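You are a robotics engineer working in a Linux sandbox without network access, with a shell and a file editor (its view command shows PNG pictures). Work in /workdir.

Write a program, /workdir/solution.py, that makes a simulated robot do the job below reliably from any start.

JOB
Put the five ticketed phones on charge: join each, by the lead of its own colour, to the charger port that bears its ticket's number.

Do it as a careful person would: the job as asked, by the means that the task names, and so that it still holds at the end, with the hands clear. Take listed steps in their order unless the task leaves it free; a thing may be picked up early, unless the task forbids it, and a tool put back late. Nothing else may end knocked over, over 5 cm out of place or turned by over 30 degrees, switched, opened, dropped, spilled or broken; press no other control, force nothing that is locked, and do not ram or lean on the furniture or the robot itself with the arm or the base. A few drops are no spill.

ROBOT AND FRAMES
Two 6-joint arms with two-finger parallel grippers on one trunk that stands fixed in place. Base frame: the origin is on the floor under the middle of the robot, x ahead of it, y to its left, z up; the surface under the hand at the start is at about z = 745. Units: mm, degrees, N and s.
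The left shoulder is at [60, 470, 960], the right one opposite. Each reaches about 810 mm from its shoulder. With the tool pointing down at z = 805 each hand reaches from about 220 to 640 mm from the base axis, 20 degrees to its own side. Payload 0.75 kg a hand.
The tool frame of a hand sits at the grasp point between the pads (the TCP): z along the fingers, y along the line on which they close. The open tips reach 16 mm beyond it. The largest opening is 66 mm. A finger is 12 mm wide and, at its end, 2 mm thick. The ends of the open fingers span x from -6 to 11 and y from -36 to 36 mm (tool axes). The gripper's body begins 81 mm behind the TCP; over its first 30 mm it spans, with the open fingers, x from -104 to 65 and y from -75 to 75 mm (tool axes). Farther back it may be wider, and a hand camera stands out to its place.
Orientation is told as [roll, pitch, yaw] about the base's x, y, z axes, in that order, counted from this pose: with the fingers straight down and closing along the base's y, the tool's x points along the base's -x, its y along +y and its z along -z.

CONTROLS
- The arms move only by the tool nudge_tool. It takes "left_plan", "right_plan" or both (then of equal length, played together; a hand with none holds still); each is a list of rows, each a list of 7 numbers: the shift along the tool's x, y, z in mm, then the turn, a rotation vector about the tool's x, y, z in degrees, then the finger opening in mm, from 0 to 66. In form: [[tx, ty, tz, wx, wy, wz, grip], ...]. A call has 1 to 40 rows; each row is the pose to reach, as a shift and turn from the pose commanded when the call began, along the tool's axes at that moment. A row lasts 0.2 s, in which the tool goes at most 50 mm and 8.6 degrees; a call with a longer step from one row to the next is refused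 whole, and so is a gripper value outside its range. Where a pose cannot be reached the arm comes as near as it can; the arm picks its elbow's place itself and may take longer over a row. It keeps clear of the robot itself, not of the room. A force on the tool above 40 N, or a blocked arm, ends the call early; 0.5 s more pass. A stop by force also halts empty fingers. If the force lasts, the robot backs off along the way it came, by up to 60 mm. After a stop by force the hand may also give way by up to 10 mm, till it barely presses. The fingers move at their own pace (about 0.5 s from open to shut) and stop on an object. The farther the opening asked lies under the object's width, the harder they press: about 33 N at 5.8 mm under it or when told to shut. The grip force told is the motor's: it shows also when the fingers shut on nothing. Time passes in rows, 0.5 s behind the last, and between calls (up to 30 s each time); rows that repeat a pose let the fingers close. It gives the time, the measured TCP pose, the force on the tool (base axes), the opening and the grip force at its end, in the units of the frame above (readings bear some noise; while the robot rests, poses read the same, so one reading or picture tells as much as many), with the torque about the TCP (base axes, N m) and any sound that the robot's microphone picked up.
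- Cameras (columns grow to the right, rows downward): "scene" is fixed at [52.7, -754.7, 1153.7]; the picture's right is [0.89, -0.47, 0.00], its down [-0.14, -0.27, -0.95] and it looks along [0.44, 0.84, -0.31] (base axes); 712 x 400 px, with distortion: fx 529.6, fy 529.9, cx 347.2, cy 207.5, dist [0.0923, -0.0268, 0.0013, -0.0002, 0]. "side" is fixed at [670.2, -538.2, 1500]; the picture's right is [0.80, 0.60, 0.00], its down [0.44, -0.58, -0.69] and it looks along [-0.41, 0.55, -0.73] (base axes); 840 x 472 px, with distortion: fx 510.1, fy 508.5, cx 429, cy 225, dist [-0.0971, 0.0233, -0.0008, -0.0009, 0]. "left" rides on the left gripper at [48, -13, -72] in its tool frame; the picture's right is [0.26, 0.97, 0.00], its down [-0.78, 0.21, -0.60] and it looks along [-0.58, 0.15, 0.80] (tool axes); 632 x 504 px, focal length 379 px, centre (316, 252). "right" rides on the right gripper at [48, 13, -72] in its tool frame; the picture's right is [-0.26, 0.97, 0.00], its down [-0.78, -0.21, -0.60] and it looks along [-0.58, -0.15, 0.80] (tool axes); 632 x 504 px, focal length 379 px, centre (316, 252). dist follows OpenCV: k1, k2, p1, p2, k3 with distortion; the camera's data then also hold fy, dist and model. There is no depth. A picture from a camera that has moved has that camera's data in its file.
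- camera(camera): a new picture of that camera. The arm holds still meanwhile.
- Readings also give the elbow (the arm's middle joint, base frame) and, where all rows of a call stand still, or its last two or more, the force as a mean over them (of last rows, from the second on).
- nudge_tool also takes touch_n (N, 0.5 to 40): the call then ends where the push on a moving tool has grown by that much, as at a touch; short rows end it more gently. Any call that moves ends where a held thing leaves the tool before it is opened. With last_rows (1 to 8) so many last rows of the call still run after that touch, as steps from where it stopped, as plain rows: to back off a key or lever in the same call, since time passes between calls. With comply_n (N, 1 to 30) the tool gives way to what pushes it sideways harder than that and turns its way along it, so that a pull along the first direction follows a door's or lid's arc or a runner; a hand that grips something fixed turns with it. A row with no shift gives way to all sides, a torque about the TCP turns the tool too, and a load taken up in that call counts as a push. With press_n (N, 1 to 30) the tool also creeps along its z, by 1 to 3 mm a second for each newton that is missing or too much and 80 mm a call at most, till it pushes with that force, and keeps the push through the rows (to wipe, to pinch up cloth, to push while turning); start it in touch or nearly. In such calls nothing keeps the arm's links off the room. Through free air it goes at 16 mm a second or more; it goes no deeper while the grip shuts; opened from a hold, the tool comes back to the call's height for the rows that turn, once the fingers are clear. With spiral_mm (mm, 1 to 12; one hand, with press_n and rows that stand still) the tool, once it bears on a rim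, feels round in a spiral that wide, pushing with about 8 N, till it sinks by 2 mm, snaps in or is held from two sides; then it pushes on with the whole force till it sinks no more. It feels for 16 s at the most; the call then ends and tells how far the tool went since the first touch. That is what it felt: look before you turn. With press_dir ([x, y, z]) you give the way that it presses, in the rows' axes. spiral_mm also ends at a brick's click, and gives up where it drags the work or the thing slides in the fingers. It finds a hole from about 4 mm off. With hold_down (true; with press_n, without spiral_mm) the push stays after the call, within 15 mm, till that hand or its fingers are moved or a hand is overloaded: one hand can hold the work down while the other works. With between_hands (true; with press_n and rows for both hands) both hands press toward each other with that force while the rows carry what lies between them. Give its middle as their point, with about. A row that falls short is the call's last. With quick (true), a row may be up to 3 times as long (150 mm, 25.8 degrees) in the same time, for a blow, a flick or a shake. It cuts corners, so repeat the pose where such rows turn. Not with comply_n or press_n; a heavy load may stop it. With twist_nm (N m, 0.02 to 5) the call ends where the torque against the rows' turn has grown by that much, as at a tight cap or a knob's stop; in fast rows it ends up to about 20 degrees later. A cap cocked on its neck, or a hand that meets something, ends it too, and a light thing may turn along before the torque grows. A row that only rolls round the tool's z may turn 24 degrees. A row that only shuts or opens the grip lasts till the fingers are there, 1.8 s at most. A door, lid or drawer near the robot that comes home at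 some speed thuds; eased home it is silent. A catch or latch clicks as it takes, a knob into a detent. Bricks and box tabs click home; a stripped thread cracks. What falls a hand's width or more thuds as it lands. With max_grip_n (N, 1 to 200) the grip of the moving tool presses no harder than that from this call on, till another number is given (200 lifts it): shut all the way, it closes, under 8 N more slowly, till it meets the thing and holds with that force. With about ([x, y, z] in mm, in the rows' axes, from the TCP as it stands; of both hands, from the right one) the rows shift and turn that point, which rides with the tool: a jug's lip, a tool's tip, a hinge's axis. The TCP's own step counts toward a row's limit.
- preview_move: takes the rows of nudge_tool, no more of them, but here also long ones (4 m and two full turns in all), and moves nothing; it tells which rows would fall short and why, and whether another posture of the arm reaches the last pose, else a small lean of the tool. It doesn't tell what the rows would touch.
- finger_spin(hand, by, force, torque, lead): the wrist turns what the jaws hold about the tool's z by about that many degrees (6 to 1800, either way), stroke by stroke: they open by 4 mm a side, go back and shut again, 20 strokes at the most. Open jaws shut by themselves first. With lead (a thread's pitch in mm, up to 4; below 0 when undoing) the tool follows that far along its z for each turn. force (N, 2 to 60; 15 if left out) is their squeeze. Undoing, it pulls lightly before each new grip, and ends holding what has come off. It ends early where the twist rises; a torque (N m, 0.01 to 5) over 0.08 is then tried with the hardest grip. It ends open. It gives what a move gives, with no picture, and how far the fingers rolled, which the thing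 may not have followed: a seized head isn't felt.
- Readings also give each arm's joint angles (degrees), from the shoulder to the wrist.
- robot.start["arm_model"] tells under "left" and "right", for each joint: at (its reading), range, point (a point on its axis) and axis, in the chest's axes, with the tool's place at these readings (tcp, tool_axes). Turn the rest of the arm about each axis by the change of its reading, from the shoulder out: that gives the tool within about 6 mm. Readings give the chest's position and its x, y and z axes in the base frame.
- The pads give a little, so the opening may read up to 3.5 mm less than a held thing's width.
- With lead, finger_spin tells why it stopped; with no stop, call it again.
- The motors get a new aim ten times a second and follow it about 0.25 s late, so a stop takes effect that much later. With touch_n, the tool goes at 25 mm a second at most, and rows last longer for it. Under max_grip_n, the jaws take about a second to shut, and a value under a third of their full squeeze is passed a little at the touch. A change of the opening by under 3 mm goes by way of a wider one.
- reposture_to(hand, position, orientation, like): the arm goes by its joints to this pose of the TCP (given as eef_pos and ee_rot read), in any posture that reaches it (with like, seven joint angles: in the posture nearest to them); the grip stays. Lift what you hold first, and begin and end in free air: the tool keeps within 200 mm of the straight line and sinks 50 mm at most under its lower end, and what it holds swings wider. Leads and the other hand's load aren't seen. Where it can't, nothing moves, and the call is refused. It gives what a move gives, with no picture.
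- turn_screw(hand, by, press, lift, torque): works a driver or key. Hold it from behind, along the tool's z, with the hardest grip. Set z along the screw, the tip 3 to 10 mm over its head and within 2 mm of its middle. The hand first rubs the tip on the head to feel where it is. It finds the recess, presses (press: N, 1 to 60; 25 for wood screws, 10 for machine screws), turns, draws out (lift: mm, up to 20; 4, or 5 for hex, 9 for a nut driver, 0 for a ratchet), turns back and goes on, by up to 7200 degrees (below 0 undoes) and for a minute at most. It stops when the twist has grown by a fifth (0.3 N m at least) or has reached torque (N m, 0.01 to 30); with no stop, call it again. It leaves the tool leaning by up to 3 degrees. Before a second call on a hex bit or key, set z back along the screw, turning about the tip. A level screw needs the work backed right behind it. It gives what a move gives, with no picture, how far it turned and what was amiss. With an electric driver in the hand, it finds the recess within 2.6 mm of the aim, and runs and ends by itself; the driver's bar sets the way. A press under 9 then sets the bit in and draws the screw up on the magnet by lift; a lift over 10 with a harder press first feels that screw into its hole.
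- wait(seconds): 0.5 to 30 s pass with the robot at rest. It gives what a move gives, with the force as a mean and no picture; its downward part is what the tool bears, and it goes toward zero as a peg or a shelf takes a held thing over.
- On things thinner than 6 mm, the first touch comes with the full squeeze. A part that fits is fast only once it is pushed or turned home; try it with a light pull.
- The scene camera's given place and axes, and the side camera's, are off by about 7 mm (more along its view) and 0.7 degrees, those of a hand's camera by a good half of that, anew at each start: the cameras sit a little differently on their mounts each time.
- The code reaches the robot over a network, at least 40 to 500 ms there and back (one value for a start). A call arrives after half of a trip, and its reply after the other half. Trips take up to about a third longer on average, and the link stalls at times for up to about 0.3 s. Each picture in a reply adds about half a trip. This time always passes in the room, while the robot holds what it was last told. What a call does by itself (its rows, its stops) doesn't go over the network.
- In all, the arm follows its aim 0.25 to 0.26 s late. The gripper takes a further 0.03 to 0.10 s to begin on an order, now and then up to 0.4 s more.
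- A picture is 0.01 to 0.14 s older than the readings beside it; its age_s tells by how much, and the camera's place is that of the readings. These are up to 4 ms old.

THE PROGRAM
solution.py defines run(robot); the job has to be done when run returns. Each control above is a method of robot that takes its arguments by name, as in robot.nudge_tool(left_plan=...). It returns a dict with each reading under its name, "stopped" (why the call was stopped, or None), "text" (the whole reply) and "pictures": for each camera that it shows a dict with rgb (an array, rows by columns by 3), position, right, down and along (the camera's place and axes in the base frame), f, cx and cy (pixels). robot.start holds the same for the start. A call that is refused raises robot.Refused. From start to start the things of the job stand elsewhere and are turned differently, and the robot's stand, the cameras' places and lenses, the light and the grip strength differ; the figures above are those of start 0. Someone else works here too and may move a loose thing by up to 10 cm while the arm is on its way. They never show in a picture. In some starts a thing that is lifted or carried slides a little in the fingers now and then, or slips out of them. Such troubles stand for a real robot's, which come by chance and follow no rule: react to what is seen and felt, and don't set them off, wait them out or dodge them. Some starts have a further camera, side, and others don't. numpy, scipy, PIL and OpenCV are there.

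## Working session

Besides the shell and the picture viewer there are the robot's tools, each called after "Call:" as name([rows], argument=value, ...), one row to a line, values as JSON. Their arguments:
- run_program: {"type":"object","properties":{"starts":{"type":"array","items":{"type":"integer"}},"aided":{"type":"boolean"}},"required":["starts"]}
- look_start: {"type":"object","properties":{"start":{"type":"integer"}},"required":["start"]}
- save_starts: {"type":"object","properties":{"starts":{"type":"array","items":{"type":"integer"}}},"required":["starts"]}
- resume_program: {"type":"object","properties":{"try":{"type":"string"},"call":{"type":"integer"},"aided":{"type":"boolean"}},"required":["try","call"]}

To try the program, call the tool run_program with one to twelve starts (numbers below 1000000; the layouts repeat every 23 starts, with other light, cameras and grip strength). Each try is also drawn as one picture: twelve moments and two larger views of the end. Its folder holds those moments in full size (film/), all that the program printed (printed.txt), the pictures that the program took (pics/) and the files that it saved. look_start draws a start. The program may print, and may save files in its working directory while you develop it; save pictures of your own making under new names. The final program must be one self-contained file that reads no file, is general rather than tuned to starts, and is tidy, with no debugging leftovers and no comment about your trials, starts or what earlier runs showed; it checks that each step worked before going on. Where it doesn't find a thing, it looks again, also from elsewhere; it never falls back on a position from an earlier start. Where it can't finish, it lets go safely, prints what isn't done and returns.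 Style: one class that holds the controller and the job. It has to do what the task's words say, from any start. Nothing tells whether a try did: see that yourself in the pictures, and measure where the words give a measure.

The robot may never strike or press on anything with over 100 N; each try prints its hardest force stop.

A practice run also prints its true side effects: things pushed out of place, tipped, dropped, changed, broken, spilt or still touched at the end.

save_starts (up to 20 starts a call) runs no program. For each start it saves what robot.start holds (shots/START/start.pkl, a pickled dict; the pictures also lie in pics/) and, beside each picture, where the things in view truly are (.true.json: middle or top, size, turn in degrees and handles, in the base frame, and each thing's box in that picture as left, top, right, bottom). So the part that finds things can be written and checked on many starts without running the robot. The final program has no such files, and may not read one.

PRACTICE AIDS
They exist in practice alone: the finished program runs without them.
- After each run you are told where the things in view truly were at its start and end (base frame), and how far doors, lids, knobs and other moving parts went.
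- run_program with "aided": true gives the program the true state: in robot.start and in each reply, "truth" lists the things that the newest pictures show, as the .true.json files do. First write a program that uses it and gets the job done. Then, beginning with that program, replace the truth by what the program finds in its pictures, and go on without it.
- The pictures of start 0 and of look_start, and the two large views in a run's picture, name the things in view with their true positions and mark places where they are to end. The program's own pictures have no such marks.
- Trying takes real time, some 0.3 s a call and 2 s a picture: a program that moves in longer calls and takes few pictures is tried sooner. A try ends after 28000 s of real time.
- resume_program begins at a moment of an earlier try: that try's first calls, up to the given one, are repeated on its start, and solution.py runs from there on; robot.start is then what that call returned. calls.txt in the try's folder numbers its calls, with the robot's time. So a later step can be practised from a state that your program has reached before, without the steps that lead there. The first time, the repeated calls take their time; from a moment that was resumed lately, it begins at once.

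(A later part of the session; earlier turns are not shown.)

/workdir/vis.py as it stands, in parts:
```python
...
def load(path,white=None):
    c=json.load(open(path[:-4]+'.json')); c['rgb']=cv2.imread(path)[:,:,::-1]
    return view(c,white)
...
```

```bash
cd /workdir && python - <<'E'
import json,glob
for s in range(23):
    T={}
    for f in glob.glob(f'shots/{s}/**/*.true.json',recursive=True):
        d=json.load(open(f)); d=d if isinstance(d,list) else d.get('things',d)
        for t in d: T[t['name']]=t
    B=dict(purple=-310,green=-220,blue=-130,yellow=130,red=220)
    c=[t['centre'][1]-B[k.split()[0]] for k,t in T.items() if 'phone' in k][0]
    print(s,c,' '.join('%s%s(%d,%d,%d)'%(k[0].upper(),k.split()[1][0],t['centre'][0]-525,t['centre'][1]-c,t['yaw']+90) for k,t in sorted(T.items(),key=lambda kv:-kv[1]['centre'][1]) if 'plug' in k))
E
```

```text
0 5.0 Lb(-154,253,33) Sb(-129,213,34) Lg(-56,153,4) Sg(-59,101,-4) Lr(-105,15,10) Sr(-97,-36,10) Lp(-119,-101,19) Sp(-110,-145,19) Ly(-64,-243,-26) Sy(-92,-287,-24)
1 105.0 Lb(-116,253,23) Sb(-96,205,23) Lg(-61,95,-6) Sg(-69,43,-7) Lr(-87,-19,26) Sr(-63,-65,29) Lp(-64,-120,-32) Sp(-89,-169,-28) Ly(-103,-296,17) Sy(-88,-346,17)
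2 55.0 Lb(-98,237,-21) Sb(-117,188,-21) Lg(-106,143,13) Sg(-95,93,13) Lr(-125,-30,13) Sr(-85,-74,10) Lp(-82,-130,-11) Sp(-96,-180,-17) Ly(-42,-300,5) Sy(-37,-352,5)
3 105.0 Lb(-86,235,20) Sb(-57,188,29) Lg(-108,132,-35) Sg(-136,88,-30) Lr(-64,24,3) Sr(-61,-28,3) Lp(-88,-144,3) Sp(-86,-196,3) Ly(-115,-237,9) Sy(-106,-288,9)
4 5.0 Lb(-103,248,-14) Sb(-116,198,-21) Lg(-50,154,-25) Sg(-57,102,-17) Lr(-135,5,26) Sr(-116,-52,36) Lp(-125,-123,-15) Sp(-142,-170,-16) Ly(-81,-290,11) Sy(-72,-341,11)
5 55.0 Lb(-104,258,-5) Sb(-109,206,-5) Lg(-44,59,1) Sg(-44,7,1) Lr(-90,-29,4) Sr(-87,-81,4) Lp(-38,-176,-15) Sp(-51,-227,-15) Ly(-59,-322,34) Sy(-30,-365,34)
6 55.0 Lb(-48,288,-30) Sb(-74,244,-30) Lg(-146,109,26) Sg(-124,61,27) Lr(-46,20,1) Sr(-48,-32,0) Lp(-73,-176,-5) Sp(-97,-223,-3) Ly(-49,-322,-31) Sy(-72,-368,-31)
7 55.0 Lb(-67,287,31) Sb(-50,238,28) Lg(-42,178,-3) Sg(-47,126,-4) Lr(-112,0,13) Sr(-101,-50,13) Lp(-45,-79,8) Sp(-38,-130,8) Ly(-65,-265,-4) Sy(-69,-317,-4)
8 55.0 Lb(-83,251,30) Sb(-57,205,30) Lg(-147,79,23) Sg(-129,29,25) Lr(-57,23,10) Sr(-48,-28,10) Lp(-147,-130,27) Sp(-124,-176,27) Ly(-152,-273,37) Sy(-120,-315,37)
9 55.0 Lb(-128,234,-4) Sb(-133,182,-4) Lg(-60,130,-1) Sg(-61,78,-1) Lr(-138,27,29) Sr(-113,-18,29) Lp(-62,-32,-4) Sp(-65,-84,-4) Ly(-46,-273,12) Sy(-36,-324,12)
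10 155.0 Lb(-63,269,-24) Sb(-85,222,-24) Lg(-58,149,-25) Sg(-80,102,-25) Lr(-140,37,37) Sr(-109,-5,37) Lp(-101,-156,20) Sp(-83,-205,20) Ly(-60,-306,14) Sy(-48,-356,14)
11 55.0 Lb(-68,261,5) Sb(-67,209,5) Lg(-118,155,-11) Sg(-116,104,-10) Lr(-95,-34,-30) Sr(-121,-79,-30) Lp(-52,-148,-26) Sp(-75,-195,-26) Ly(-82,-279,29) Sy(-57,-325,29)
12 5.0 Lb(-97,289,20) Sb(-71,244,23) Lg(-79,146,-20) Sg(-98,98,-20) Lr(-59,-5,10) Sr(-49,-56,10) Lp(-54,-139,-2) Sp(-56,-191,-2) Ly(-74,-277,27) Sy(-51,-324,27)
13 55.0 Lb(-140,205,17) Sb(-126,155,17) Lg(-131,90,6) Sg(-126,38,6) Lr(-115,-45,6) Sr(-110,-96,6) Lp(-69,-139,8) Sp(-62,-190,8) Ly(-84,-241,39) Sy(-51,-282,39)
14 55.0 Lb(-118,265,-25) Sb(-141,218,-25) Lg(-81,163,-23) Sg(-101,115,-23) Lr(-101,-46,-6) Sr(-107,-98,-6) Lp(-72,-184,-23) Sp(-92,-232,-23) Ly(-139,-276,34) Sy(-110,-319,34)
15 155.0 Lb(-86,242,1) Sb(-86,190,1) Lg(-100,110,-8) Sg(-108,59,-8) Lr(-115,-28,29) Sr(-92,-74,25) Lp(-103,-153,19) Sp(-82,-199,15) Ly(-63,-265,-31) Sy(-88,-312,-21)
16 55.0 Lb(-48,311,-8) Sb(-55,259,-8) Lg(-68,172,22) Sg(-49,124,22) Lr(-89,-21,-12) Sr(-100,-72,-12) Lp(-94,-131,-7) Sp(-117,-182,-3) Ly(-81,-267,-28) Sy(-105,-314,-31)
17 55.0 Lb(-18,308,-14) Sb(-31,258,-14) Lg(-119,111,32) Sg(-94,66,25) Lr(-52,-13,-10) Sr(-63,-64,-8) Lp(-61,-145,20) Sp(-43,-195,20) Ly(-67,-316,2) Sy(-65,-368,2)
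18 105.0 Lb(-63,283,7) Sb(-58,231,7) Lg(-56,146,-12) Sg(-68,95,-14) Lr(-73,32,-26) Sr(-96,-15,-26) Lp(-69,-92,25) Sp(-47,-140,25) Ly(-55,-286,2) Sy(-53,-338,2)
19 55.0 Lb(-99,285,24) Sb(-77,238,24) Lg(-80,145,27) Sg(-62,95,24) Lr(-66,10,1) Sr(-67,-37,-3) Lp(-85,-94,-27) Sp(-105,-144,-21) Ly(-131,-234,21) Sy(-112,-282,21)
20 5.0 Lb(-162,238,33) Sb(-134,195,33) Lg(-66,87,22) Sg(-50,38,19) Lr(-73,0,-15) Sr(-82,-52,-12) Lp(-39,-124,-15) Sp(-52,-174,-15) Ly(-114,-270,-1) Sy(-116,-322,-1)
21 55.0 Lb(-94,234,-31) Sb(-120,190,-31) Lg(-41,175,3) Sg(-38,123,3) Lr(-109,24,-25) Sr(-130,-23,-25) Lp(-90,-155,-32) Sp(-118,-199,-32) Ly(-51,-322,-3) Sy(-54,-374,-3)
22 55.0 Lb(-34,310,-21) Sb(-52,262,-21) Lg(-69,155,-11) Sg(-79,104,-11) Lr(-89,-22,-12) Sr(-100,-72,-12) Lp(-79,-148,19) Sp(-62,-197,19) Ly(-129,-269,14) Sy(-117,-320,14)
```

Call:
run_program(starts=[0,1,2,10], aided=true)

```text
start 0: the program ran to its end; ended at 3542 s after 1611 calls; force stops 1, the hardest at 40 N; side effects: none; picture: runs/013_start0/film.png
truly, at the start (base frame, mm): red lead middle [299.0, -27.0, 747.0]; large red plug middle [420.0, 20.0, 749.0], turned -80.0 degrees; small red plug middle [428.0, -31.0, 749.0], turned -80.0 degrees; yellow lead middle [336.0, -199.0, 749.0]; large yellow plug middle [461.0, -238.0, 749.0], turned -116.0 degrees; small yellow plug middle [433.0, -282.0, 749.0], turned -114.0 degrees; blue lead middle [279.0, 167.0, 748.0]; large blue plug middle [371.0, 258.0, 749.0], turned -57.0 degrees; small blue plug middle [396.0, 218.0, 749.0], turned -56.0 degrees; green lead middle [341.0, 134.0, 748.0]; large green plug middle [469.0, 158.0, 749.0], turned -86.0 degrees; small green plug middle [466.0, 106.0, 749.0], turned -94.0 degrees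; purple lead middle [292.0, -162.0, 748.0]; large purple plug middle [406.0, -96.0, 749.0], turned -71.0 degrees; small purple plug middle [415.0, -140.0, 749.0], turned -71.0 degrees; yellow phone middle [600.0, 135.0, 785.0], turned -90.0 degrees
truly, at the end (base frame, mm): red lead middle [423.0, 76.0, 786.0]; large red plug middle [515.0, -27.0, 785.0], turned -84.0 degrees; small red plug middle [516.0, 224.0, 785.0], turned -89.0 degrees; yellow lead middle [336.0, -15.0, 772.0]; large yellow plug middle [366.0, 87.0, 754.0], turned -51.0 degrees; small yellow plug middle [429.0, 67.0, 753.0], turned 47.0 degrees; blue lead middle [420.0, -28.0, 763.0]; large blue plug middle [515.0, -58.0, 785.0], turned -87.0 degrees; small blue plug middle [501.0, -131.0, 752.0], turned -168.0 degrees; green lead middle [430.0, -44.0, 766.0]; large green plug middle [507.0, -10.0, 754.0], turned -94.0 degrees; small green plug middle [507.0, -173.0, 752.0], turned -117.0 degrees; purple lead middle [348.0, -31.0, 753.0]; large purple plug middle [503.0, -30.0, 750.0], turned -88.0 degrees; small purple plug middle [433.0, -39.0, 749.0], turned -98.0 degrees; stained battery middle [390.0, -530.0, 761.0], turned -90.0 degrees

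Setback with the large plug of the phone in bay 4: the plug no longer lies where it lay
Setback with the small plug of the phone in bay 4: the plug no longer lies where it lay
Setback with the small plug of the phone in bay 4: the plug no longer lies where it lay
Setback with the small plug of the phone in bay 4: the plug no longer lies where it lay
Setback with the small plug of the phone in bay 4: the plug no longer lies where it lay
Setback with the small plug of the phone in bay 4: the plug no longer lies where it lay
Setback with the small plug of the phone in bay 4: the plug no longer lies where it lay
Setback with the large plug of the phone in bay 1: the plug was not found
Setback with the large plug of the phone in bay 1: the plug was not found
Setback with the large plug of the phone in bay 1: the plug was not found
Setback with the large plug of the phone in bay 1: the plug was not found
Setback with the large plug of the phone in bay 1: the plug was not found
Setback with the large plug of the phone in bay 1: the plug was not found
Setback with the large plug of the phone in bay 2: the plug was not found
Setback with the large plug of the phone in bay 2: the plug was not found
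Setback with the large plug of the phone in bay 2: the plug was not found
Setback with the large plug of the phone in bay 2: the plug was not found
Setback with the large plug of the phone in bay 2: the plug was not found
Setback with the large plug of the phone in bay 2: the plug was not found
Setback with the small plug of the phone in bay 2: the fingers did not close on the plug alone
Setback with the small plug of the phone in bay 2: the plug no longer lies where it lay
Setback with the small plug of the phone in bay 2: the plug no longer lies where it lay
Setback with the small plug of the phone in bay 2: the plug no longer lies where it lay
Setback with the small plug of the phone in bay 2: the plug no longer lies where it lay
Setback with the small plug of the phone in bay 2: the fingers came down on something
Not done: the large plug of the phone in bay 1 is not plugged in.
Not done: the small plug of the phone in bay 1 is not plugged in.
Not done: the large plug of the phone in bay 2 is not plugged in.
Not done: the small plug of the phone in bay 2 is not plugged in.
Not done: the small plug of the phone in bay 3 is not plugged in.
Not done: the large plug of the phone in bay 4 is not plugged in.
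Not done: the small plug of the phone in bay 4 is not plugged in.

start 1: the program ran to its end; ended at 4526 s after 2117 calls; force stops 1, the hardest at 40 N; side effects: none; picture: runs/013_start1/film.png
truly, at the start (base frame, mm): red lead middle [340.0, 1.0, 748.0]; large red plug middle [438.0, 86.0, 749.0], turned -64.0 degrees; small red plug middle [462.0, 40.0, 749.0], turned -61.0 degrees; yellow lead middle [309.0, -254.0, 747.0]; large yellow plug middle [422.0, -191.0, 749.0], turned -73.0 degrees; small yellow plug middle [437.0, -241.0, 749.0], turned -73.0 degrees; blue lead middle [301.0, 286.0, 747.0]; large blue plug middle [409.0, 358.0, 749.0], turned -67.0 degrees; small blue plug middle [429.0, 310.0, 749.0], turned -67.0 degrees; green lead middle [334.0, 186.0, 747.0]; large green plug middle [464.0, 200.0, 749.0], turned -96.0 degrees; small green plug middle [456.0, 148.0, 749.0], turned -97.0 degrees; purple lead middle [339.0, 24.0, 749.0]; large purple plug middle [461.0, -15.0, 750.0], turned -122.0 degrees; small purple plug middle [436.0, -64.0, 749.0], turned -118.0 degrees; blue phone middle [600.0, -25.0, 785.0], turned -90.0 degrees
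truly, at the end (base frame, mm): red lead middle [443.0, 155.0, 767.0]; large red plug middle [516.0, 75.0, 785.0], turned -94.0 degrees; small red plug middle [514.0, 313.0, 755.0], turned -84.0 degrees; yellow lead middle [395.0, 194.0, 761.0]; large yellow plug middle [512.0, 167.0, 784.0], turned -91.0 degrees; small yellow plug middle [498.0, 249.0, 752.0], turned -16.0 degrees; blue lead middle [411.0, -3.0, 769.0]; large blue plug middle [515.0, 44.0, 784.0], turned 87.0 degrees; small blue plug middle [527.0, -22.0, 782.0], turned 66.0 degrees; green lead middle [371.0, 134.0, 754.0]; large green plug middle [516.0, 136.0, 784.0], turned -90.0 degrees; small green plug middle [461.0, 145.0, 749.0], turned -63.0 degrees; purple lead middle [429.0, -30.0, 764.0]; large purple plug middle [516.0, 105.0, 785.0], turned -91.0 degrees; small purple plug middle [516.0, -204.0, 785.0], turned -91.0 degrees; stained battery middle [390.0, -430.0, 761.0], turned -90.0 degrees
 in bay 2: the plug no longer lies where it lay
Setback with the small plug of the phone in bay 2: the plug no longer lies where it lay
Setback with the small plug of the phone in bay 2: the plug no longer lies where it lay
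Setback with the large plug of the phone in bay 3: the plug did not go into its hole
Setback with the large plug of the phone in bay 3: the plug did not go into its hole
Setback with the large plug of the phone in bay 4: the plug was not found
Setback with the large plug of the phone in bay 4: the plug was not found
Setback with the large plug of the phone in bay 4: the plug was not found
Setback with the large plug of the phone in bay 4: the plug was not found
Setback with the large plug of the phone in bay 4: the plug was not found
Setback with the large plug of the phone in bay 4: the plug was not found
Setback with the small plug of the phone in bay 4: the plug was not found
Setback with the small plug of the phone in bay 4: the plug was not found
Setback with the small plug of the phone in bay 4: the plug was not found
Setback with the small plug of the phone in bay 4: the plug was not found
Setback with the small plug of the phone in bay 4: the plug was not found
Setback with the small plug of the phone in bay 4: the plug was not found
Setback with the small plug of the phone in bay 5: the plug was not found
Setback with the small plug of the phone in bay 5: the plug was not found
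Setback with the small plug of the phone in bay 3: the plug was not found
Setback with the small plug of the phone in bay 3: the plug was not found
Setback with the small plug of the phone in bay 3: the plug was not found
Setback with the small plug of the phone in bay 3: the plug was not found
Setback with the small plug of the phone in bay 3: the plug was not found
Setback with the small plug of the phone in bay 3: the plug was not found
Setback with the small plug of the phone in bay 5: the plug was not found
Setback with the small plug of the phone in bay 5: the plug was not found
Setback with the small plug of the phone in bay 5: the plug was not found
Setback with the small plug of the phone in bay 5: the plug was not found
Not done: the small plug of the phone in bay 2 is not plugged in.
Not done: the small plug of the phone in bay 3 is not plugged in.
Not done: the large plug of the phone in bay 4 is not plugged in.
Not done: the small plug of the phone in bay 4 is not plugged in.
Not done: the small plug of the phone in bay 5 is not plugged in.

start 2: the program ran to its end; ended at 3925 s after 1707 calls; force stops 3, the hardest at 40 N; side effects: none; picture: runs/013_start2/film.png
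truly, at the start (base frame, mm): red lead middle [301.0, -35.0, 749.0]; large red plug middle [400.0, 25.0, 749.0], turned -77.0 degrees; small red plug middle [440.0, -19.0, 749.0], turned -80.0 degrees; yellow lead middle [359.0, -283.0, 747.0]; large yellow plug middle [483.0, -245.0, 749.0], turned -85.0 degrees; small yellow plug middle [488.0, -297.0, 749.0], turned -85.0 degrees; blue lead middle [299.0, 313.0, 747.0]; large blue plug middle [427.0, 292.0, 749.0], turned -111.0 degrees; small blue plug middle [408.0, 243.0, 749.0], turned -111.0 degrees; green lead middle [302.0, 144.0, 747.0]; large green plug middle [419.0, 198.0, 749.0], turned -77.0 degrees; small green plug middle [430.0, 148.0, 749.0], turned -77.0 degrees; purple lead middle [314.0, -67.0, 747.0]; large purple plug middle [443.0, -75.0, 749.0], turned -101.0 degrees; small purple plug middle [429.0, -125.0, 749.0], turned -107.0 degrees; blue phone middle [600.0, -75.0, 785.0], turned -90.0 degrees
truly, at the end (base frame, mm): red lead middle [420.0, 137.0, 780.0]; large red plug middle [513.0, 24.0, 784.0], turned -88.0 degrees; small red plug middle [516.0, 274.0, 785.0], turned -88.0 degrees; yellow lead middle [376.0, 107.0, 766.0]; large yellow plug middle [516.0, 116.0, 784.0], turned -89.0 degrees; small yellow plug middle [465.0, 150.0, 752.0], turned 131.0 degrees; blue lead middle [374.0, 53.0, 762.0]; large blue plug middle [419.0, -4.0, 754.0], turned 79.0 degrees; small blue plug middle [330.0, -40.0, 752.0], turned -45.0 degrees; green lead middle [378.0, 75.0, 753.0]; large green plug middle [514.0, 86.0, 784.0], turned -92.0 degrees; small green plug middle [441.0, 153.0, 749.0], turned -32.0 degrees; purple lead middle [416.0, -100.0, 766.0]; large purple plug middle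 [513.0, 54.0, 784.0], turned -87.0 degrees; small purple plug middle [514.0, -254.0, 784.0], turned -95.0 degrees; stained battery middle [390.0, -480.0, 761.0], turned -90.0 degrees
n bay 2: the plug was not found
Setback with the large plug of the phone in bay 2: the fingers came down on something
Setback with the large plug of the phone in bay 2: the fingers came down on something
Setback with the large plug of the phone in bay 3: the left hand was stopped: stopped in row 7 (left hand): the held thing left the tool; the commanded pose is now the measured one
Setback with the large plug of the phone in bay 3: the plug has shifted too far in the fingers
Setback with the large plug of the phone in bay 3: the plug was not found
Setback with the large plug of the phone in bay 3: the plug was not found
Setback with the large plug of the phone in bay 3: the plug was not found
Setback with the large plug of the phone in bay 3: the plug was not found
Setback with the small plug of the phone in bay 4: the plug no longer lies where it lay
Setback with the small plug of the phone in bay 4: the plug no longer lies where it lay
Setback with the small plug of the phone in bay 4: the plug no longer lies where it lay
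Setback with the small plug of the phone in bay 4: the plug no longer lies where it lay
Setback with the small plug of the phone in bay 4: the plug no longer lies where it lay
Setback with the large plug of the phone in bay 1: the plug was not found
Setback with the large plug of the phone in bay 1: the plug was not found
Setback with the large plug of the phone in bay 1: the plug was not found
Setback with the large plug of the phone in bay 1: the plug was not found
Setback with the large plug of the phone in bay 1: the plug was not found
Setback with the large plug of the phone in bay 1: the plug was not found
Setback with the large plug of the phone in bay 5: the plug was not found
Setback with the large plug of the phone in bay 5: the plug was not found
Setback with the large plug of the phone in bay 5: the plug was not found
Setback with the large plug of the phone in bay 5: the plug was not found
Setback with the large plug of the phone in bay 5: the plug was not found
Setback with the large plug of the phone in bay 5: the plug was not found
Not done: the large plug of the phone in bay 1 is not plugged in.
Not done: the small plug of the phone in bay 2 is not plugged in.
Not done: the large plug of the phone in bay 3 is not plugged in.
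Not done: the small plug of the phone in bay 3 is not plugged in.
Not done: the small plug of the phone in bay 4 is not plugged in.
Not done: the large plug of the phone in bay 5 is not plugged in.

start 10: the program ran to its end; ended at 2950 s after 1375 calls; force stops 0; side effects: none; picture: runs/013_start10/film.png
truly, at the start (base frame, mm): red lead middle [299.0, 95.0, 747.0]; large red plug middle [385.0, 192.0, 749.0], turned -53.0 degrees; small red plug middle [416.0, 150.0, 749.0], turned -53.0 degrees; yellow lead middle [348.0, -207.0, 747.0]; large yellow plug middle [465.0, -151.0, 749.0], turned -76.0 degrees; small yellow plug middle [477.0, -201.0, 749.0], turned -76.0 degrees; blue lead middle [335.0, 452.0, 747.0]; large blue plug middle [462.0, 424.0, 749.0], turned -114.0 degrees; small blue plug middle [440.0, 377.0, 749.0], turned -114.0 degrees; green lead middle [341.0, 333.0, 747.0]; large green plug middle [467.0, 304.0, 749.0], turned -115.0 degrees; small green plug middle [445.0, 257.0, 749.0], turned -115.0 degrees; purple lead middle [314.0, -69.0, 747.0]; large purple plug middle [424.0, -1.0, 749.0], turned -70.0 degrees; small purple plug middle [442.0, -50.0, 749.0], turned -70.0 degrees; blue phone middle [600.0, 25.0, 785.0], turned -90.0 degrees
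truly, at the end (base frame, mm): red lead middle [419.0, 216.0, 759.0]; large red plug middle [516.0, 124.0, 784.0], turned -91.0 degrees; small red plug middle [503.0, 360.0, 749.0], turned -66.0 degrees; yellow lead middle [413.0, 229.0, 761.0]; large yellow plug middle [514.0, 204.0, 772.0], turned -118.0 degrees; small yellow plug middle [513.0, 265.0, 752.0], turned -106.0 degrees; blue lead middle [396.0, 160.0, 759.0]; large blue plug middle [516.0, 93.0, 785.0], turned -91.0 degrees; small blue plug middle [480.0, 235.0, 749.0], turned -55.0 degrees; green lead middle [391.0, 162.0, 763.0]; large green plug middle [515.0, 184.0, 784.0], turned -82.0 degrees; small green plug middle [428.0, 59.0, 752.0], turned -134.0 degrees; purple lead middle [416.0, 19.0, 757.0]; large purple plug middle [516.0, 155.0, 784.0], turned -90.0 degrees; small purple plug middle [512.0, -148.0, 778.0], turned -112.0 degrees; stained battery middle [390.0, -380.0, 761.0], turned -90.0 degrees
plug of the phone in bay 3: the plug no longer lies where it lay
Setback with the small plug of the phone in bay 3: the plug no longer lies where it lay
Setback with the small plug of the phone in bay 4: the plug no longer lies where it lay
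Setback with the small plug of the phone in bay 2: the fingers did not close on the plug alone
Setback with the small plug of the phone in bay 2: the plug no longer lies where it lay
Setback with the small plug of the phone in bay 2: the plug no longer lies where it lay
Setback with the small plug of the phone in bay 2: the plug no longer lies where it lay
Setback with the small plug of the phone in bay 2: the plug no longer lies where it lay
Setback with the small plug of the phone in bay 2: the plug no longer lies where it lay
Setback with the small plug of the phone in bay 4: the plug no longer lies where it lay
Setback with the small plug of the phone in bay 4: the plug no longer lies where it lay
Setback with the small plug of the phone in bay 4: the plug no longer lies where it lay
Setback with the small plug of the phone in bay 4: the plug no longer lies where it lay
Setback with the small plug of the phone in bay 4: the plug no longer lies where it lay
Setback with the small plug of the phone in bay 1: the plug was not found
Setback with the small plug of the phone in bay 1: the plug was not found
Setback with the small plug of the phone in bay 1: the plug was not found
Setback with the small plug of the phone in bay 1: the plug was not found
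Setback with the small plug of the phone in bay 1: the plug was not found
Setback with the small plug of the phone in bay 1: the plug was not found
Setback with the large plug of the phone in bay 4: the plug was not found
Setback with the large plug of the phone in bay 4: the plug was not found
Setback with the large plug of the phone in bay 4: the plug was not found
Setback with the large plug of the phone in bay 4: the plug was not found
Setback with the large plug of the phone in bay 4: the plug was not found
Setback with the large plug of the phone in bay 4: the plug was not found
Not done: the small plug of the phone in bay 1 is not plugged in.
Not done: the small plug of the phone in bay 2 is not plugged in.
Not done: the small plug of the phone in bay 3 is not plugged in.
Not done: the large plug of the phone in bay 4 is not plugged in.
Not done: the small plug of the phone in bay 4 is not plugged in.
Not done: the small plug of the phone in bay 5 is not plugged in.
```

```bash
cd /workdir; grep -v '^  #\|trim to' runs/013_start10/notes.txt | cut -c1-190 | head -130
```

```text
SURVEY large purple 0 [ -92.1 -153.6    3.8] [-1.5 -0.1 20.3] TRUE [ -93.2 -153.1    4. ] yaw 20.0 tilt 90
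SURVEY small purple -310 [ -74.3 -202.8    3.4] [-0.2  0.5 19.8] TRUE [ -74.8 -202.     4. ] yaw 20.0 tilt 90
SURVEY large green 31 [-49.9 145.9   4.4] [ -1.5  -0.7 -25.8] TRUE [-50.4 145.5   4. ] yaw -25.0 tilt 90
SURVEY small green -220 [-71.   98.8   3.5] [ -0.1  -0.5 -25.1] TRUE [-72.1  98.3   4. ] yaw -25.0 tilt 90
SURVEY large blue -62 [-55.4 265.5   4.7] [ -1.   -0.6 -25. ] TRUE [-55.4 265.6   4. ] yaw -24.0 tilt 90
SURVEY small blue -130 [-76.8 218.1   4.3] [  0.   -0.4 -24.5] TRUE [-77.  218.4   4. ] yaw -24.0 tilt 90
SURVEY large yellow 62 [ -51.  -304.     4.4] [ 0.1  0.1 14.1] TRUE [ -51.9 -304.     4. ] yaw 14.0 tilt 90
SURVEY small yellow 130 [ -38.7 -354.8    3.7] [-0.1  0.2 13.9] TRUE [ -39.5 -353.9    4. ] yaw 14.0 tilt 90
SURVEY large red -31 [-132.7   42.8    4.2] [ 0.1 -0.8 36.7] TRUE [-133.3   42.     4. ] yaw 37.0 tilt 90
SURVEY small red 220 [-101.7    0.5    4.1] [-0.9  0.1 36.6] TRUE [-102.     0.3    4. ] yaw 37.0 tilt 90
CK 26 t44 ADVANCE large blue
 found large blue [-55.1 265.7   4.1] [  0.2  -0.2 -24.4] q 0.95 TRUE [-55.4 265.6   4. ] yaw -24.0 tilt 90
 leg left direct cost 0.6 grip 0.1 [-17.5   0.   16.5] [  0. -33.   0.] 30.9 cpu 1.0
 grip 0 -> 16.0 25.1 F [-0.2  0.   0.5]
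 held True [-15.4   0.   15.4] [ -0.5 -31.4   1.4] 0.67 [-81.3 277.1  46.7] [ -0.4   0.4 -25.5] TRUE [-82.5 277.3  46. ] yaw -26.0 tilt 91
 held True [-14.9  -0.   15.6] [ -0.4 -30.6   1.1] 0.72 [-28.8 -62.2  43.2] [ 0.1 -1.   0.4] TRUE [-29.6 -62.   43. ] yaw 0.0 tilt 91
 held True [-14.7   0.   15.6] [ -0.5 -30.2   1.1] 0.77 [-19.5 -61.3  39.7] [ 0.2 -0.3  0.2] TRUE [-19.6 -62.   39. ] yaw 0.0 tilt 90
 PRESS large blue 12 {} from [ 0.  -1.  -0.1] to [ 3.7 -0.5 -1.4] False depth 1.1 F [-5.4  1.5  7.5]
    heard 49 ['heard: snap']
 PRESS large blue 12 {'spiral_mm': 3} from [ 3.7 -0.5 -1.4] to [ 8.3 -0.5 -0.9] True depth 8.4 F [ 4.3 -4.2  0.8]
 grip 24.0 -> 23.7 0.0 F [ 0.8 -1.1 -1.1]
CK 52 t116 ADVANCE small blue
 found small blue [-70.6 214.3   3.9] [ 0.1  0.1 64.9] q 0.63 TRUE [-70.3 212.6   6. ] yaw 40.0 tilt 90
 leg left direct cost 0.1 grip 0.1 [-17.8   0.   17. ] [  0. -33.   0.] 26.1 cpu 0.1
SETBACK small blue RuntimeError('the plug no longer lies where it lay')
 grip 48.2 -> 47.8 0.1 F [ 0.5 -0.2  1.5]
CK 58 t131 ADVANCE small blue
 found small blue [-70.4 214.6   3.9] [ 0.2  0.1 65.1] q 0.62 TRUE [-70.3 212.6   6. ] yaw 40.0 tilt 90
 leg left direct cost 0.2 grip 0.2 [-17.8   0.   17. ] [  0. -33.   0.] 26.1 cpu 0.2
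SETBACK small blue RuntimeError('the plug no longer lies where it lay')
 grip 48.0 -> 48.0 0.0 F [-0.4 -0.1  0.2]
CK 64 t148 ADVANCE small blue
 found small blue [-73.2 215.7   4.1] [-0.3  0.  65.6] q 0.67 TRUE [-70.3 212.6   6. ] yaw 40.0 tilt 90
 leg left direct cost 0.2 grip 0.2 [-17.8   0.   17. ] [  0. -33.   0.] 26.1 cpu 0.2
SETBACK small blue RuntimeError('the plug no longer lies where it lay')
 grip 48.1 -> 48.4 0.1 F [-0.9  0.3  1.2]
CK 70 t164 ADVANCE small blue
 found small blue [-70.4 214.6   3.9] [-0.  -0.1 65.2] q 0.61 TRUE [-70.3 212.6   6. ] yaw 40.0 tilt 90
 leg left direct cost 0.1 grip 0.1 [-17.8   0.   17. ] [  0. -33.   0.] 26.1 cpu 0.2
SETBACK small blue RuntimeError('the plug no longer lies where it lay')
 grip 47.9 -> 48.1 0.0 F [ 0.2  0.4 -0.3]
CK 76 t181 ADVANCE small blue
 found small blue [-73.3 215.7   4.1] [-0.2  0.1 65.5] q 0.64 TRUE [-70.3 212.6   6. ] yaw 40.0 tilt 90
 leg left direct cost 0.6 grip 0.6 [-14.8   0.   17. ] [  0. -33.   0.] 26.1 cpu 0.2
SETBACK small blue RuntimeError('the plug no longer lies where it lay')
 grip 48.1 -> 48.1 0.1 F [0.3 0.2 0.6]
CK 82 t197 ADVANCE small blue
 found small blue [-70.3 214.7   3.9] [ 0.1  0.  65.3] q 0.60 TRUE [-70.3 212.6   6. ] yaw 40.0 tilt 90
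 leg left direct cost 0.8 grip 0.8 [-17.8   0.   17. ] [  0. -33.   0.] 20.1 cpu 0.1
SETBACK small blue RuntimeError('the plug no longer lies where it lay')
 grip 41.9 -> 42.0 0.0 F [0.4 0.  0.7]
CK 88 t213 ADVANCE large red
 found large red [-132.5   42.     4. ] [-0.6 -0.5 37.3] q 0.89 TRUE [-133.3   42.     4. ] yaw 37.0 tilt 90
 leg left direct cost 0.6 grip 0.6 [-17.5   0.   16.5] [  0. -33.   0.] 24.9 cpu 0.1
 grip 0 -> 16.2 25.3 F [0.6 0.3 0.2]
 held True [-16.5  -0.   15.8] [ -0.9 -32.3   1.7] 0.68 [-151.5   25.9   50.6] [ 0.9 -0.5 35.7] TRUE [-152.2   24.8   50. ] yaw 35.0 tilt 90
 held True [-15.    0.4  14.9] [ -1.7 -32.9   1.4] 0.77 [-32.5 -32.2  41.5] [0.9 0.6 0.5] TRUE [-31.6 -32.   41. ] yaw 0.0 tilt 89
 held True [-14.6   0.5  14.8] [ -1.8 -32.7   1.3] 0.77 [-19.  -29.1  40.9] [0.2 0.1 0.7] TRUE [-18.6 -29.   40. ] yaw 0.0 tilt 90
 PRESS large red 12 {} from [-0.5 -1.1  0.2] to [ 5.2 -0.7 -0.7] False depth 4.6 F [-7.4  3.3  5.3]
    heard 109 ['heard: snap']
 PRESS large red 18 {} from [ 5.2 -0.7 -0.7] to [ 8.  -0.5 -1.4] True depth 8.1 F [-12.7   6.5  10.8]
 grip 24.0 -> 23.9 0.1 F [ 0.9 -0.5  0.5]
CK 112 t262 ADVANCE large green
 found large green [-49.6 145.7   3.9] [  0.9  -0.3 -24.2] q 0.89 TRUE [-50.4 145.5   4. ] yaw -25.0 tilt 90
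 leg left direct cost 0.8 grip 0.6 [-13.1   0.   16.2] [  0. -18.   0.] 30.9 cpu 1.1
 grip 0 -> 16.1 25.3 F [-2.   0.3  1.5]
 held True [-12.7  -0.2  15.3] [  0.4 -17.5   1. ] 0.65 [-74.6 154.1  45.8] [ -0.5   1.2 -26.4] TRUE [-76.6 154.2  47. ] yaw -27.0 tilt 90
 held True [-11.7  -0.   15. ] [ -0.  -15.5   1.3] 0.79 [-30.3  31.7  41.8] [ 0.7 -2.1  0. ] TRUE [-31.6  32.   42. ] yaw 0.0 tilt 91
 held True [-11.6  -0.   15. ] [  0.1 -15.1   1.2] 0.77 [-19.8  32.6  39.2] [ 0.3 -0.3 -0. ] TRUE [-20.6  32.   40. ] yaw 0.0 tilt 89
 PRESS large green 12 {} from [ 0.9 -2.6  1.4] to [ 1.1 -3.1 -5. ] False depth 1.1 F [-6.3  1.8  2. ]
    heard 141 ['heard: snap']
 PRESS large green 12 {'spiral_mm': 3} from [ 1.1 -3.1 -5. ] to [10.  -0.5 -3.2] True depth 10.2 F [ 5.5 -4.2  0.9]
 grip 24.0 -> 23.8 0.0 F [ 1.3 -1.9 -0.3]
CK 144 t329 ADVANCE small red
 found small red [-92.8   7.9   4.4] [ 0.1  0.1 72.4] q 0.90 TRUE [-93.3   8.3   4. ] yaw 72.0 tilt 90
 leg left direct cost 0.6 grip 0.6 [-13.2   0.   16.6] [  0. -18.   0.] 26.1 cpu 1.1
 grip 0 -> 11.5 25.4 F [ 1.1 -0.8  2.4]
 held True [-16.2  -0.1  16.9] [  0.2 -21.2   0.2] 0.75 [-99.9 -15.1  47.8] [ 0.4  3.1 73.7] TRUE [-99.4 -14.6  48. ] yaw 73.0 tilt 90
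 held True [-14.6   0.4  15.9] [ -0.5 -20.    0. ] 0.78 [-29.2 217.8  41.6] [ 0.3 -1.1  0.6] TRUE [-28.2 218.   40. ] yaw 0.0 tilt 93
 held True [-14.2   0.2  15.7] [  0.  -19.7  -0.9] 0.7 [-17.3 219.3  40.9] [-0.5 -0.7  1.2] TRUE [-16.2 219.   39. ] yaw 0.0 tilt 93
 PRESS small red 12 {} from [-0.7 -0.2 -0.1] to [ 3.7 -0.1 -7.3] False depth 3.6 F [-10.2   0.    4. ]
 PRESS small red 18 {} from [ 3.7 -0.1 -7.3] to [  6.7   0.  -12. ] False depth 6.4 F [-13.    0.7   5.9]
 PRESS small red 26 {} from [  6.7   0.  -12. ] to [ 13.3  -0.5 -19.5] False depth 13.0 F [-20.6   1.9   4.9]
 grip 27.5 -> 25.3 0.0 F [-16.6   2.1   0.8]
CK 171 t384 ADVANCE large purple
 found large purple [ -92.6 -153.5    4.4] [-0.4  0.5 20.3] q 0.86 TRUE [ -93.2 -153.1    4. ] yaw 20.0 tilt 90
 leg left direct cost 0.1 grip 0.1 [-17.5   0.   16.5] [  0. -33.   0.] 30.9 cpu 0.2
 grip 0 -> 16.1 24.3 F [-1.4  1.   1.4]
 held True [-15.7  -0.2  15.6] [  0.1 -31.1   0.5] 0.81 [-113.4 -162.9   50.7] [-0.1 -1.6 20.3] TRUE [-114.2 -163.1   51. ] yaw 20.0 tilt 91
 held True [-15.2   0.   15.2] [ -0.5 -31.    0.5] 0.77 [-31.   -1.7  42.5] [ 0.6 -0.3  0.2] TRUE [-31.6  -2.   42. ] yaw 0.0 tilt 90
 held True [-15.1   0.1  15.2] [ -0.6 -30.7   0.5] 0.84 [-18.6   1.9  39.6] [ 0.2 -0.2  0.4] TRUE [-19.6   2.   39. ] yaw 0.0 tilt 90
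 PRESS large purple 12 {} from [ 0.2 -0.7 -0.4] to [ 6.5 -0.3 -2.9] False depth 5.8 F [-8.2  3.   6.8]
    heard 195 ['heard: snap']
 PRESS large purple 18 {} from [ 6.5 -0.3 -2.9] to [ 9.7 -0.2 -3.2] True depth 9.7 F [-11.7   5.7  11.6]
 grip 24.1 -> 24.2 0.0 F [0.1 0.1 0.7]
CK 198 t435 ADVANCE small green
 found small green [-67.4 106.3   3.7] [-0.1 -0.3 56.5] q 0.78 TRUE [-68.  106.2   4. ] yaw 55.0 tilt 90
 leg left relay cost 4.7 grip 1.5 [-11.3   0.   17. ] [  0. -33.   0.] 20.1 cpu 3.2
 spot [-100.  -143.8    3.8] [0. 0. 0.] cpu 0.2
 grip 0 -> 11.5 24.8 F [-2.  -0.1  1.1]
 held True [-11.5  -0.3  16.9] [  0.2 -32.9   0.6] 0.81 [-79.5  86.1  47.1] [ 0.2  0.2 54.5] TRUE [-79.9  85.1  48. ] yaw 54.0 tilt 91
 grip 23.5 -> 23.7 0.5 F [-1.2  3.8  1. ]
CK 213 t473 ADVANCE large yellow
 found large yellow [ -51.3 -304.1    4.1] [ 0.6  0.2 13.3] q 0.75 TRUE [ -51.9 -304.     4. ] yaw 14.0 tilt 90
 leg right relay cost 3.3 grip 0.1 [-17.5   0.   16.5] [  0. -33.   0.] 30.9 cpu 8.9
 spot [-140.  -201.2    4.3] [0. 0. 0.] cpu 0.4
 grip 0 -> 15.9 25.1 F [-1.6 -1.5  0.6]
 held True [-16.6   0.   16.4] [  0.4 -32.3   0.1] 0.7 [ -78.2 -309.8   47.4] [-0.9  0.5 13.6] TRUE [ -77.9 -310.    46. ] yaw 14.0 tilt 89
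 grip 27.9 -> 27.8 0.1 F [-1.2 -0.9  4.4]
CK 230 t521 ADVANCE small purple
 found small purple [ -72.7 -209.1    4.1] [  0.5   0.1 -32.5] q 0.68 TRUE [ -72.6 -208.6    4. ] yaw -32.0 tilt 90
 leg right direct cost 0.1 grip 0.1 [-17.8   0.   17. ] [  0. -33.   0.] 26.1 cpu 0.2
 grip 0 -> 11.3 25.7 F [-1.9 -3.3  0.3]
 held True [-19.1  -0.   18.6] [  0.2 -33.5   0.7] 0.77 [ -88.6 -191.6   53.5] [  0.4   0.5 -33.6] TRUE [ -89.7 -190.8   54. ] yaw -33.0 tilt 89
 held True [-19.   -0.2  17.7] [  0.5 -35.6   1. ] 0.82 [ -29.  -308.2   42.2] [-0.5  2.1 -0.2] TRUE [ -29.2 -308.    42. ] yaw 0.0 tilt 90
 held True [-18.2  -0.3  17.7] [  1.  -34.4   1. ] 0.74 [ -17.  -310.9   39.8] [-0.6 -1.1 -0.4] TRUE [ -16.2 -311.    39. ] yaw 0.0 tilt 92
 PRESS small purple 12 {} from [-0.7  0.2  0.1] to [ 3.9  0.3 -4.4] False depth 3.7 F [-9.1 -3.2  4.2]
 PRESS small purple 18 {} from [ 3.9  0.3 -4.4] to [  8.1   0.3 -10.7] False depth 8.0 F [-14.4  -3.6   5.5]
 PRESS small purple 26 {} from [  8.1   0.3 -10.7] to [ 13.    0.3 -13.9] False depth 13.2 F [-17.9  -6.4   6.6]
 grip 27.7 -> 27.6 0.0 F [-8.1 -1.1 -2. ]
CK 259 t575 ADVANCE small yellow
 found small yellow [ -37.9 -355.1    3.7] [-0.6  0.2  1.5] q 0.65 TRUE [ -39.3 -355.8    4. ] yaw 1.0 tilt 90
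 leg right relay cost 3.3 grip 0.1 [-17.8   0.   17. ] [  0. -33.   0.] 26.1 cpu 8.0
 spot [ -90.  -171.9    3.8] [0. 0. 0.] cpu 0.2
 grip 0 -> 11.3 25.0 F [-2.   0.   0.8]
 held True [-19.2   0.   17.3] [ -0.1 -33.7  -0.7] 0.82 [ -64.  -355.2   48.4] [-0.4  1.3  1.8] TRUE [ -64.3 -355.7   48. ] yaw 2.0 tilt 92
 grip 23.2 -> 23.1 0.1 F [-1.7 -2.5  0.3]
CK 276 t616 ADVANCE large yellow
 found large yellow [-134.4 -197.1    3.9] [-0.3  0.1 23.3] q 0.62 TRUE [-135.4 -196.6    4. ] yaw 24.0 tilt 90
 leg right relay cost 4.3 grip 1.1 [-24.    0.   16.5] [  0. -33.   0.] 30.9 cpu 5.3
```

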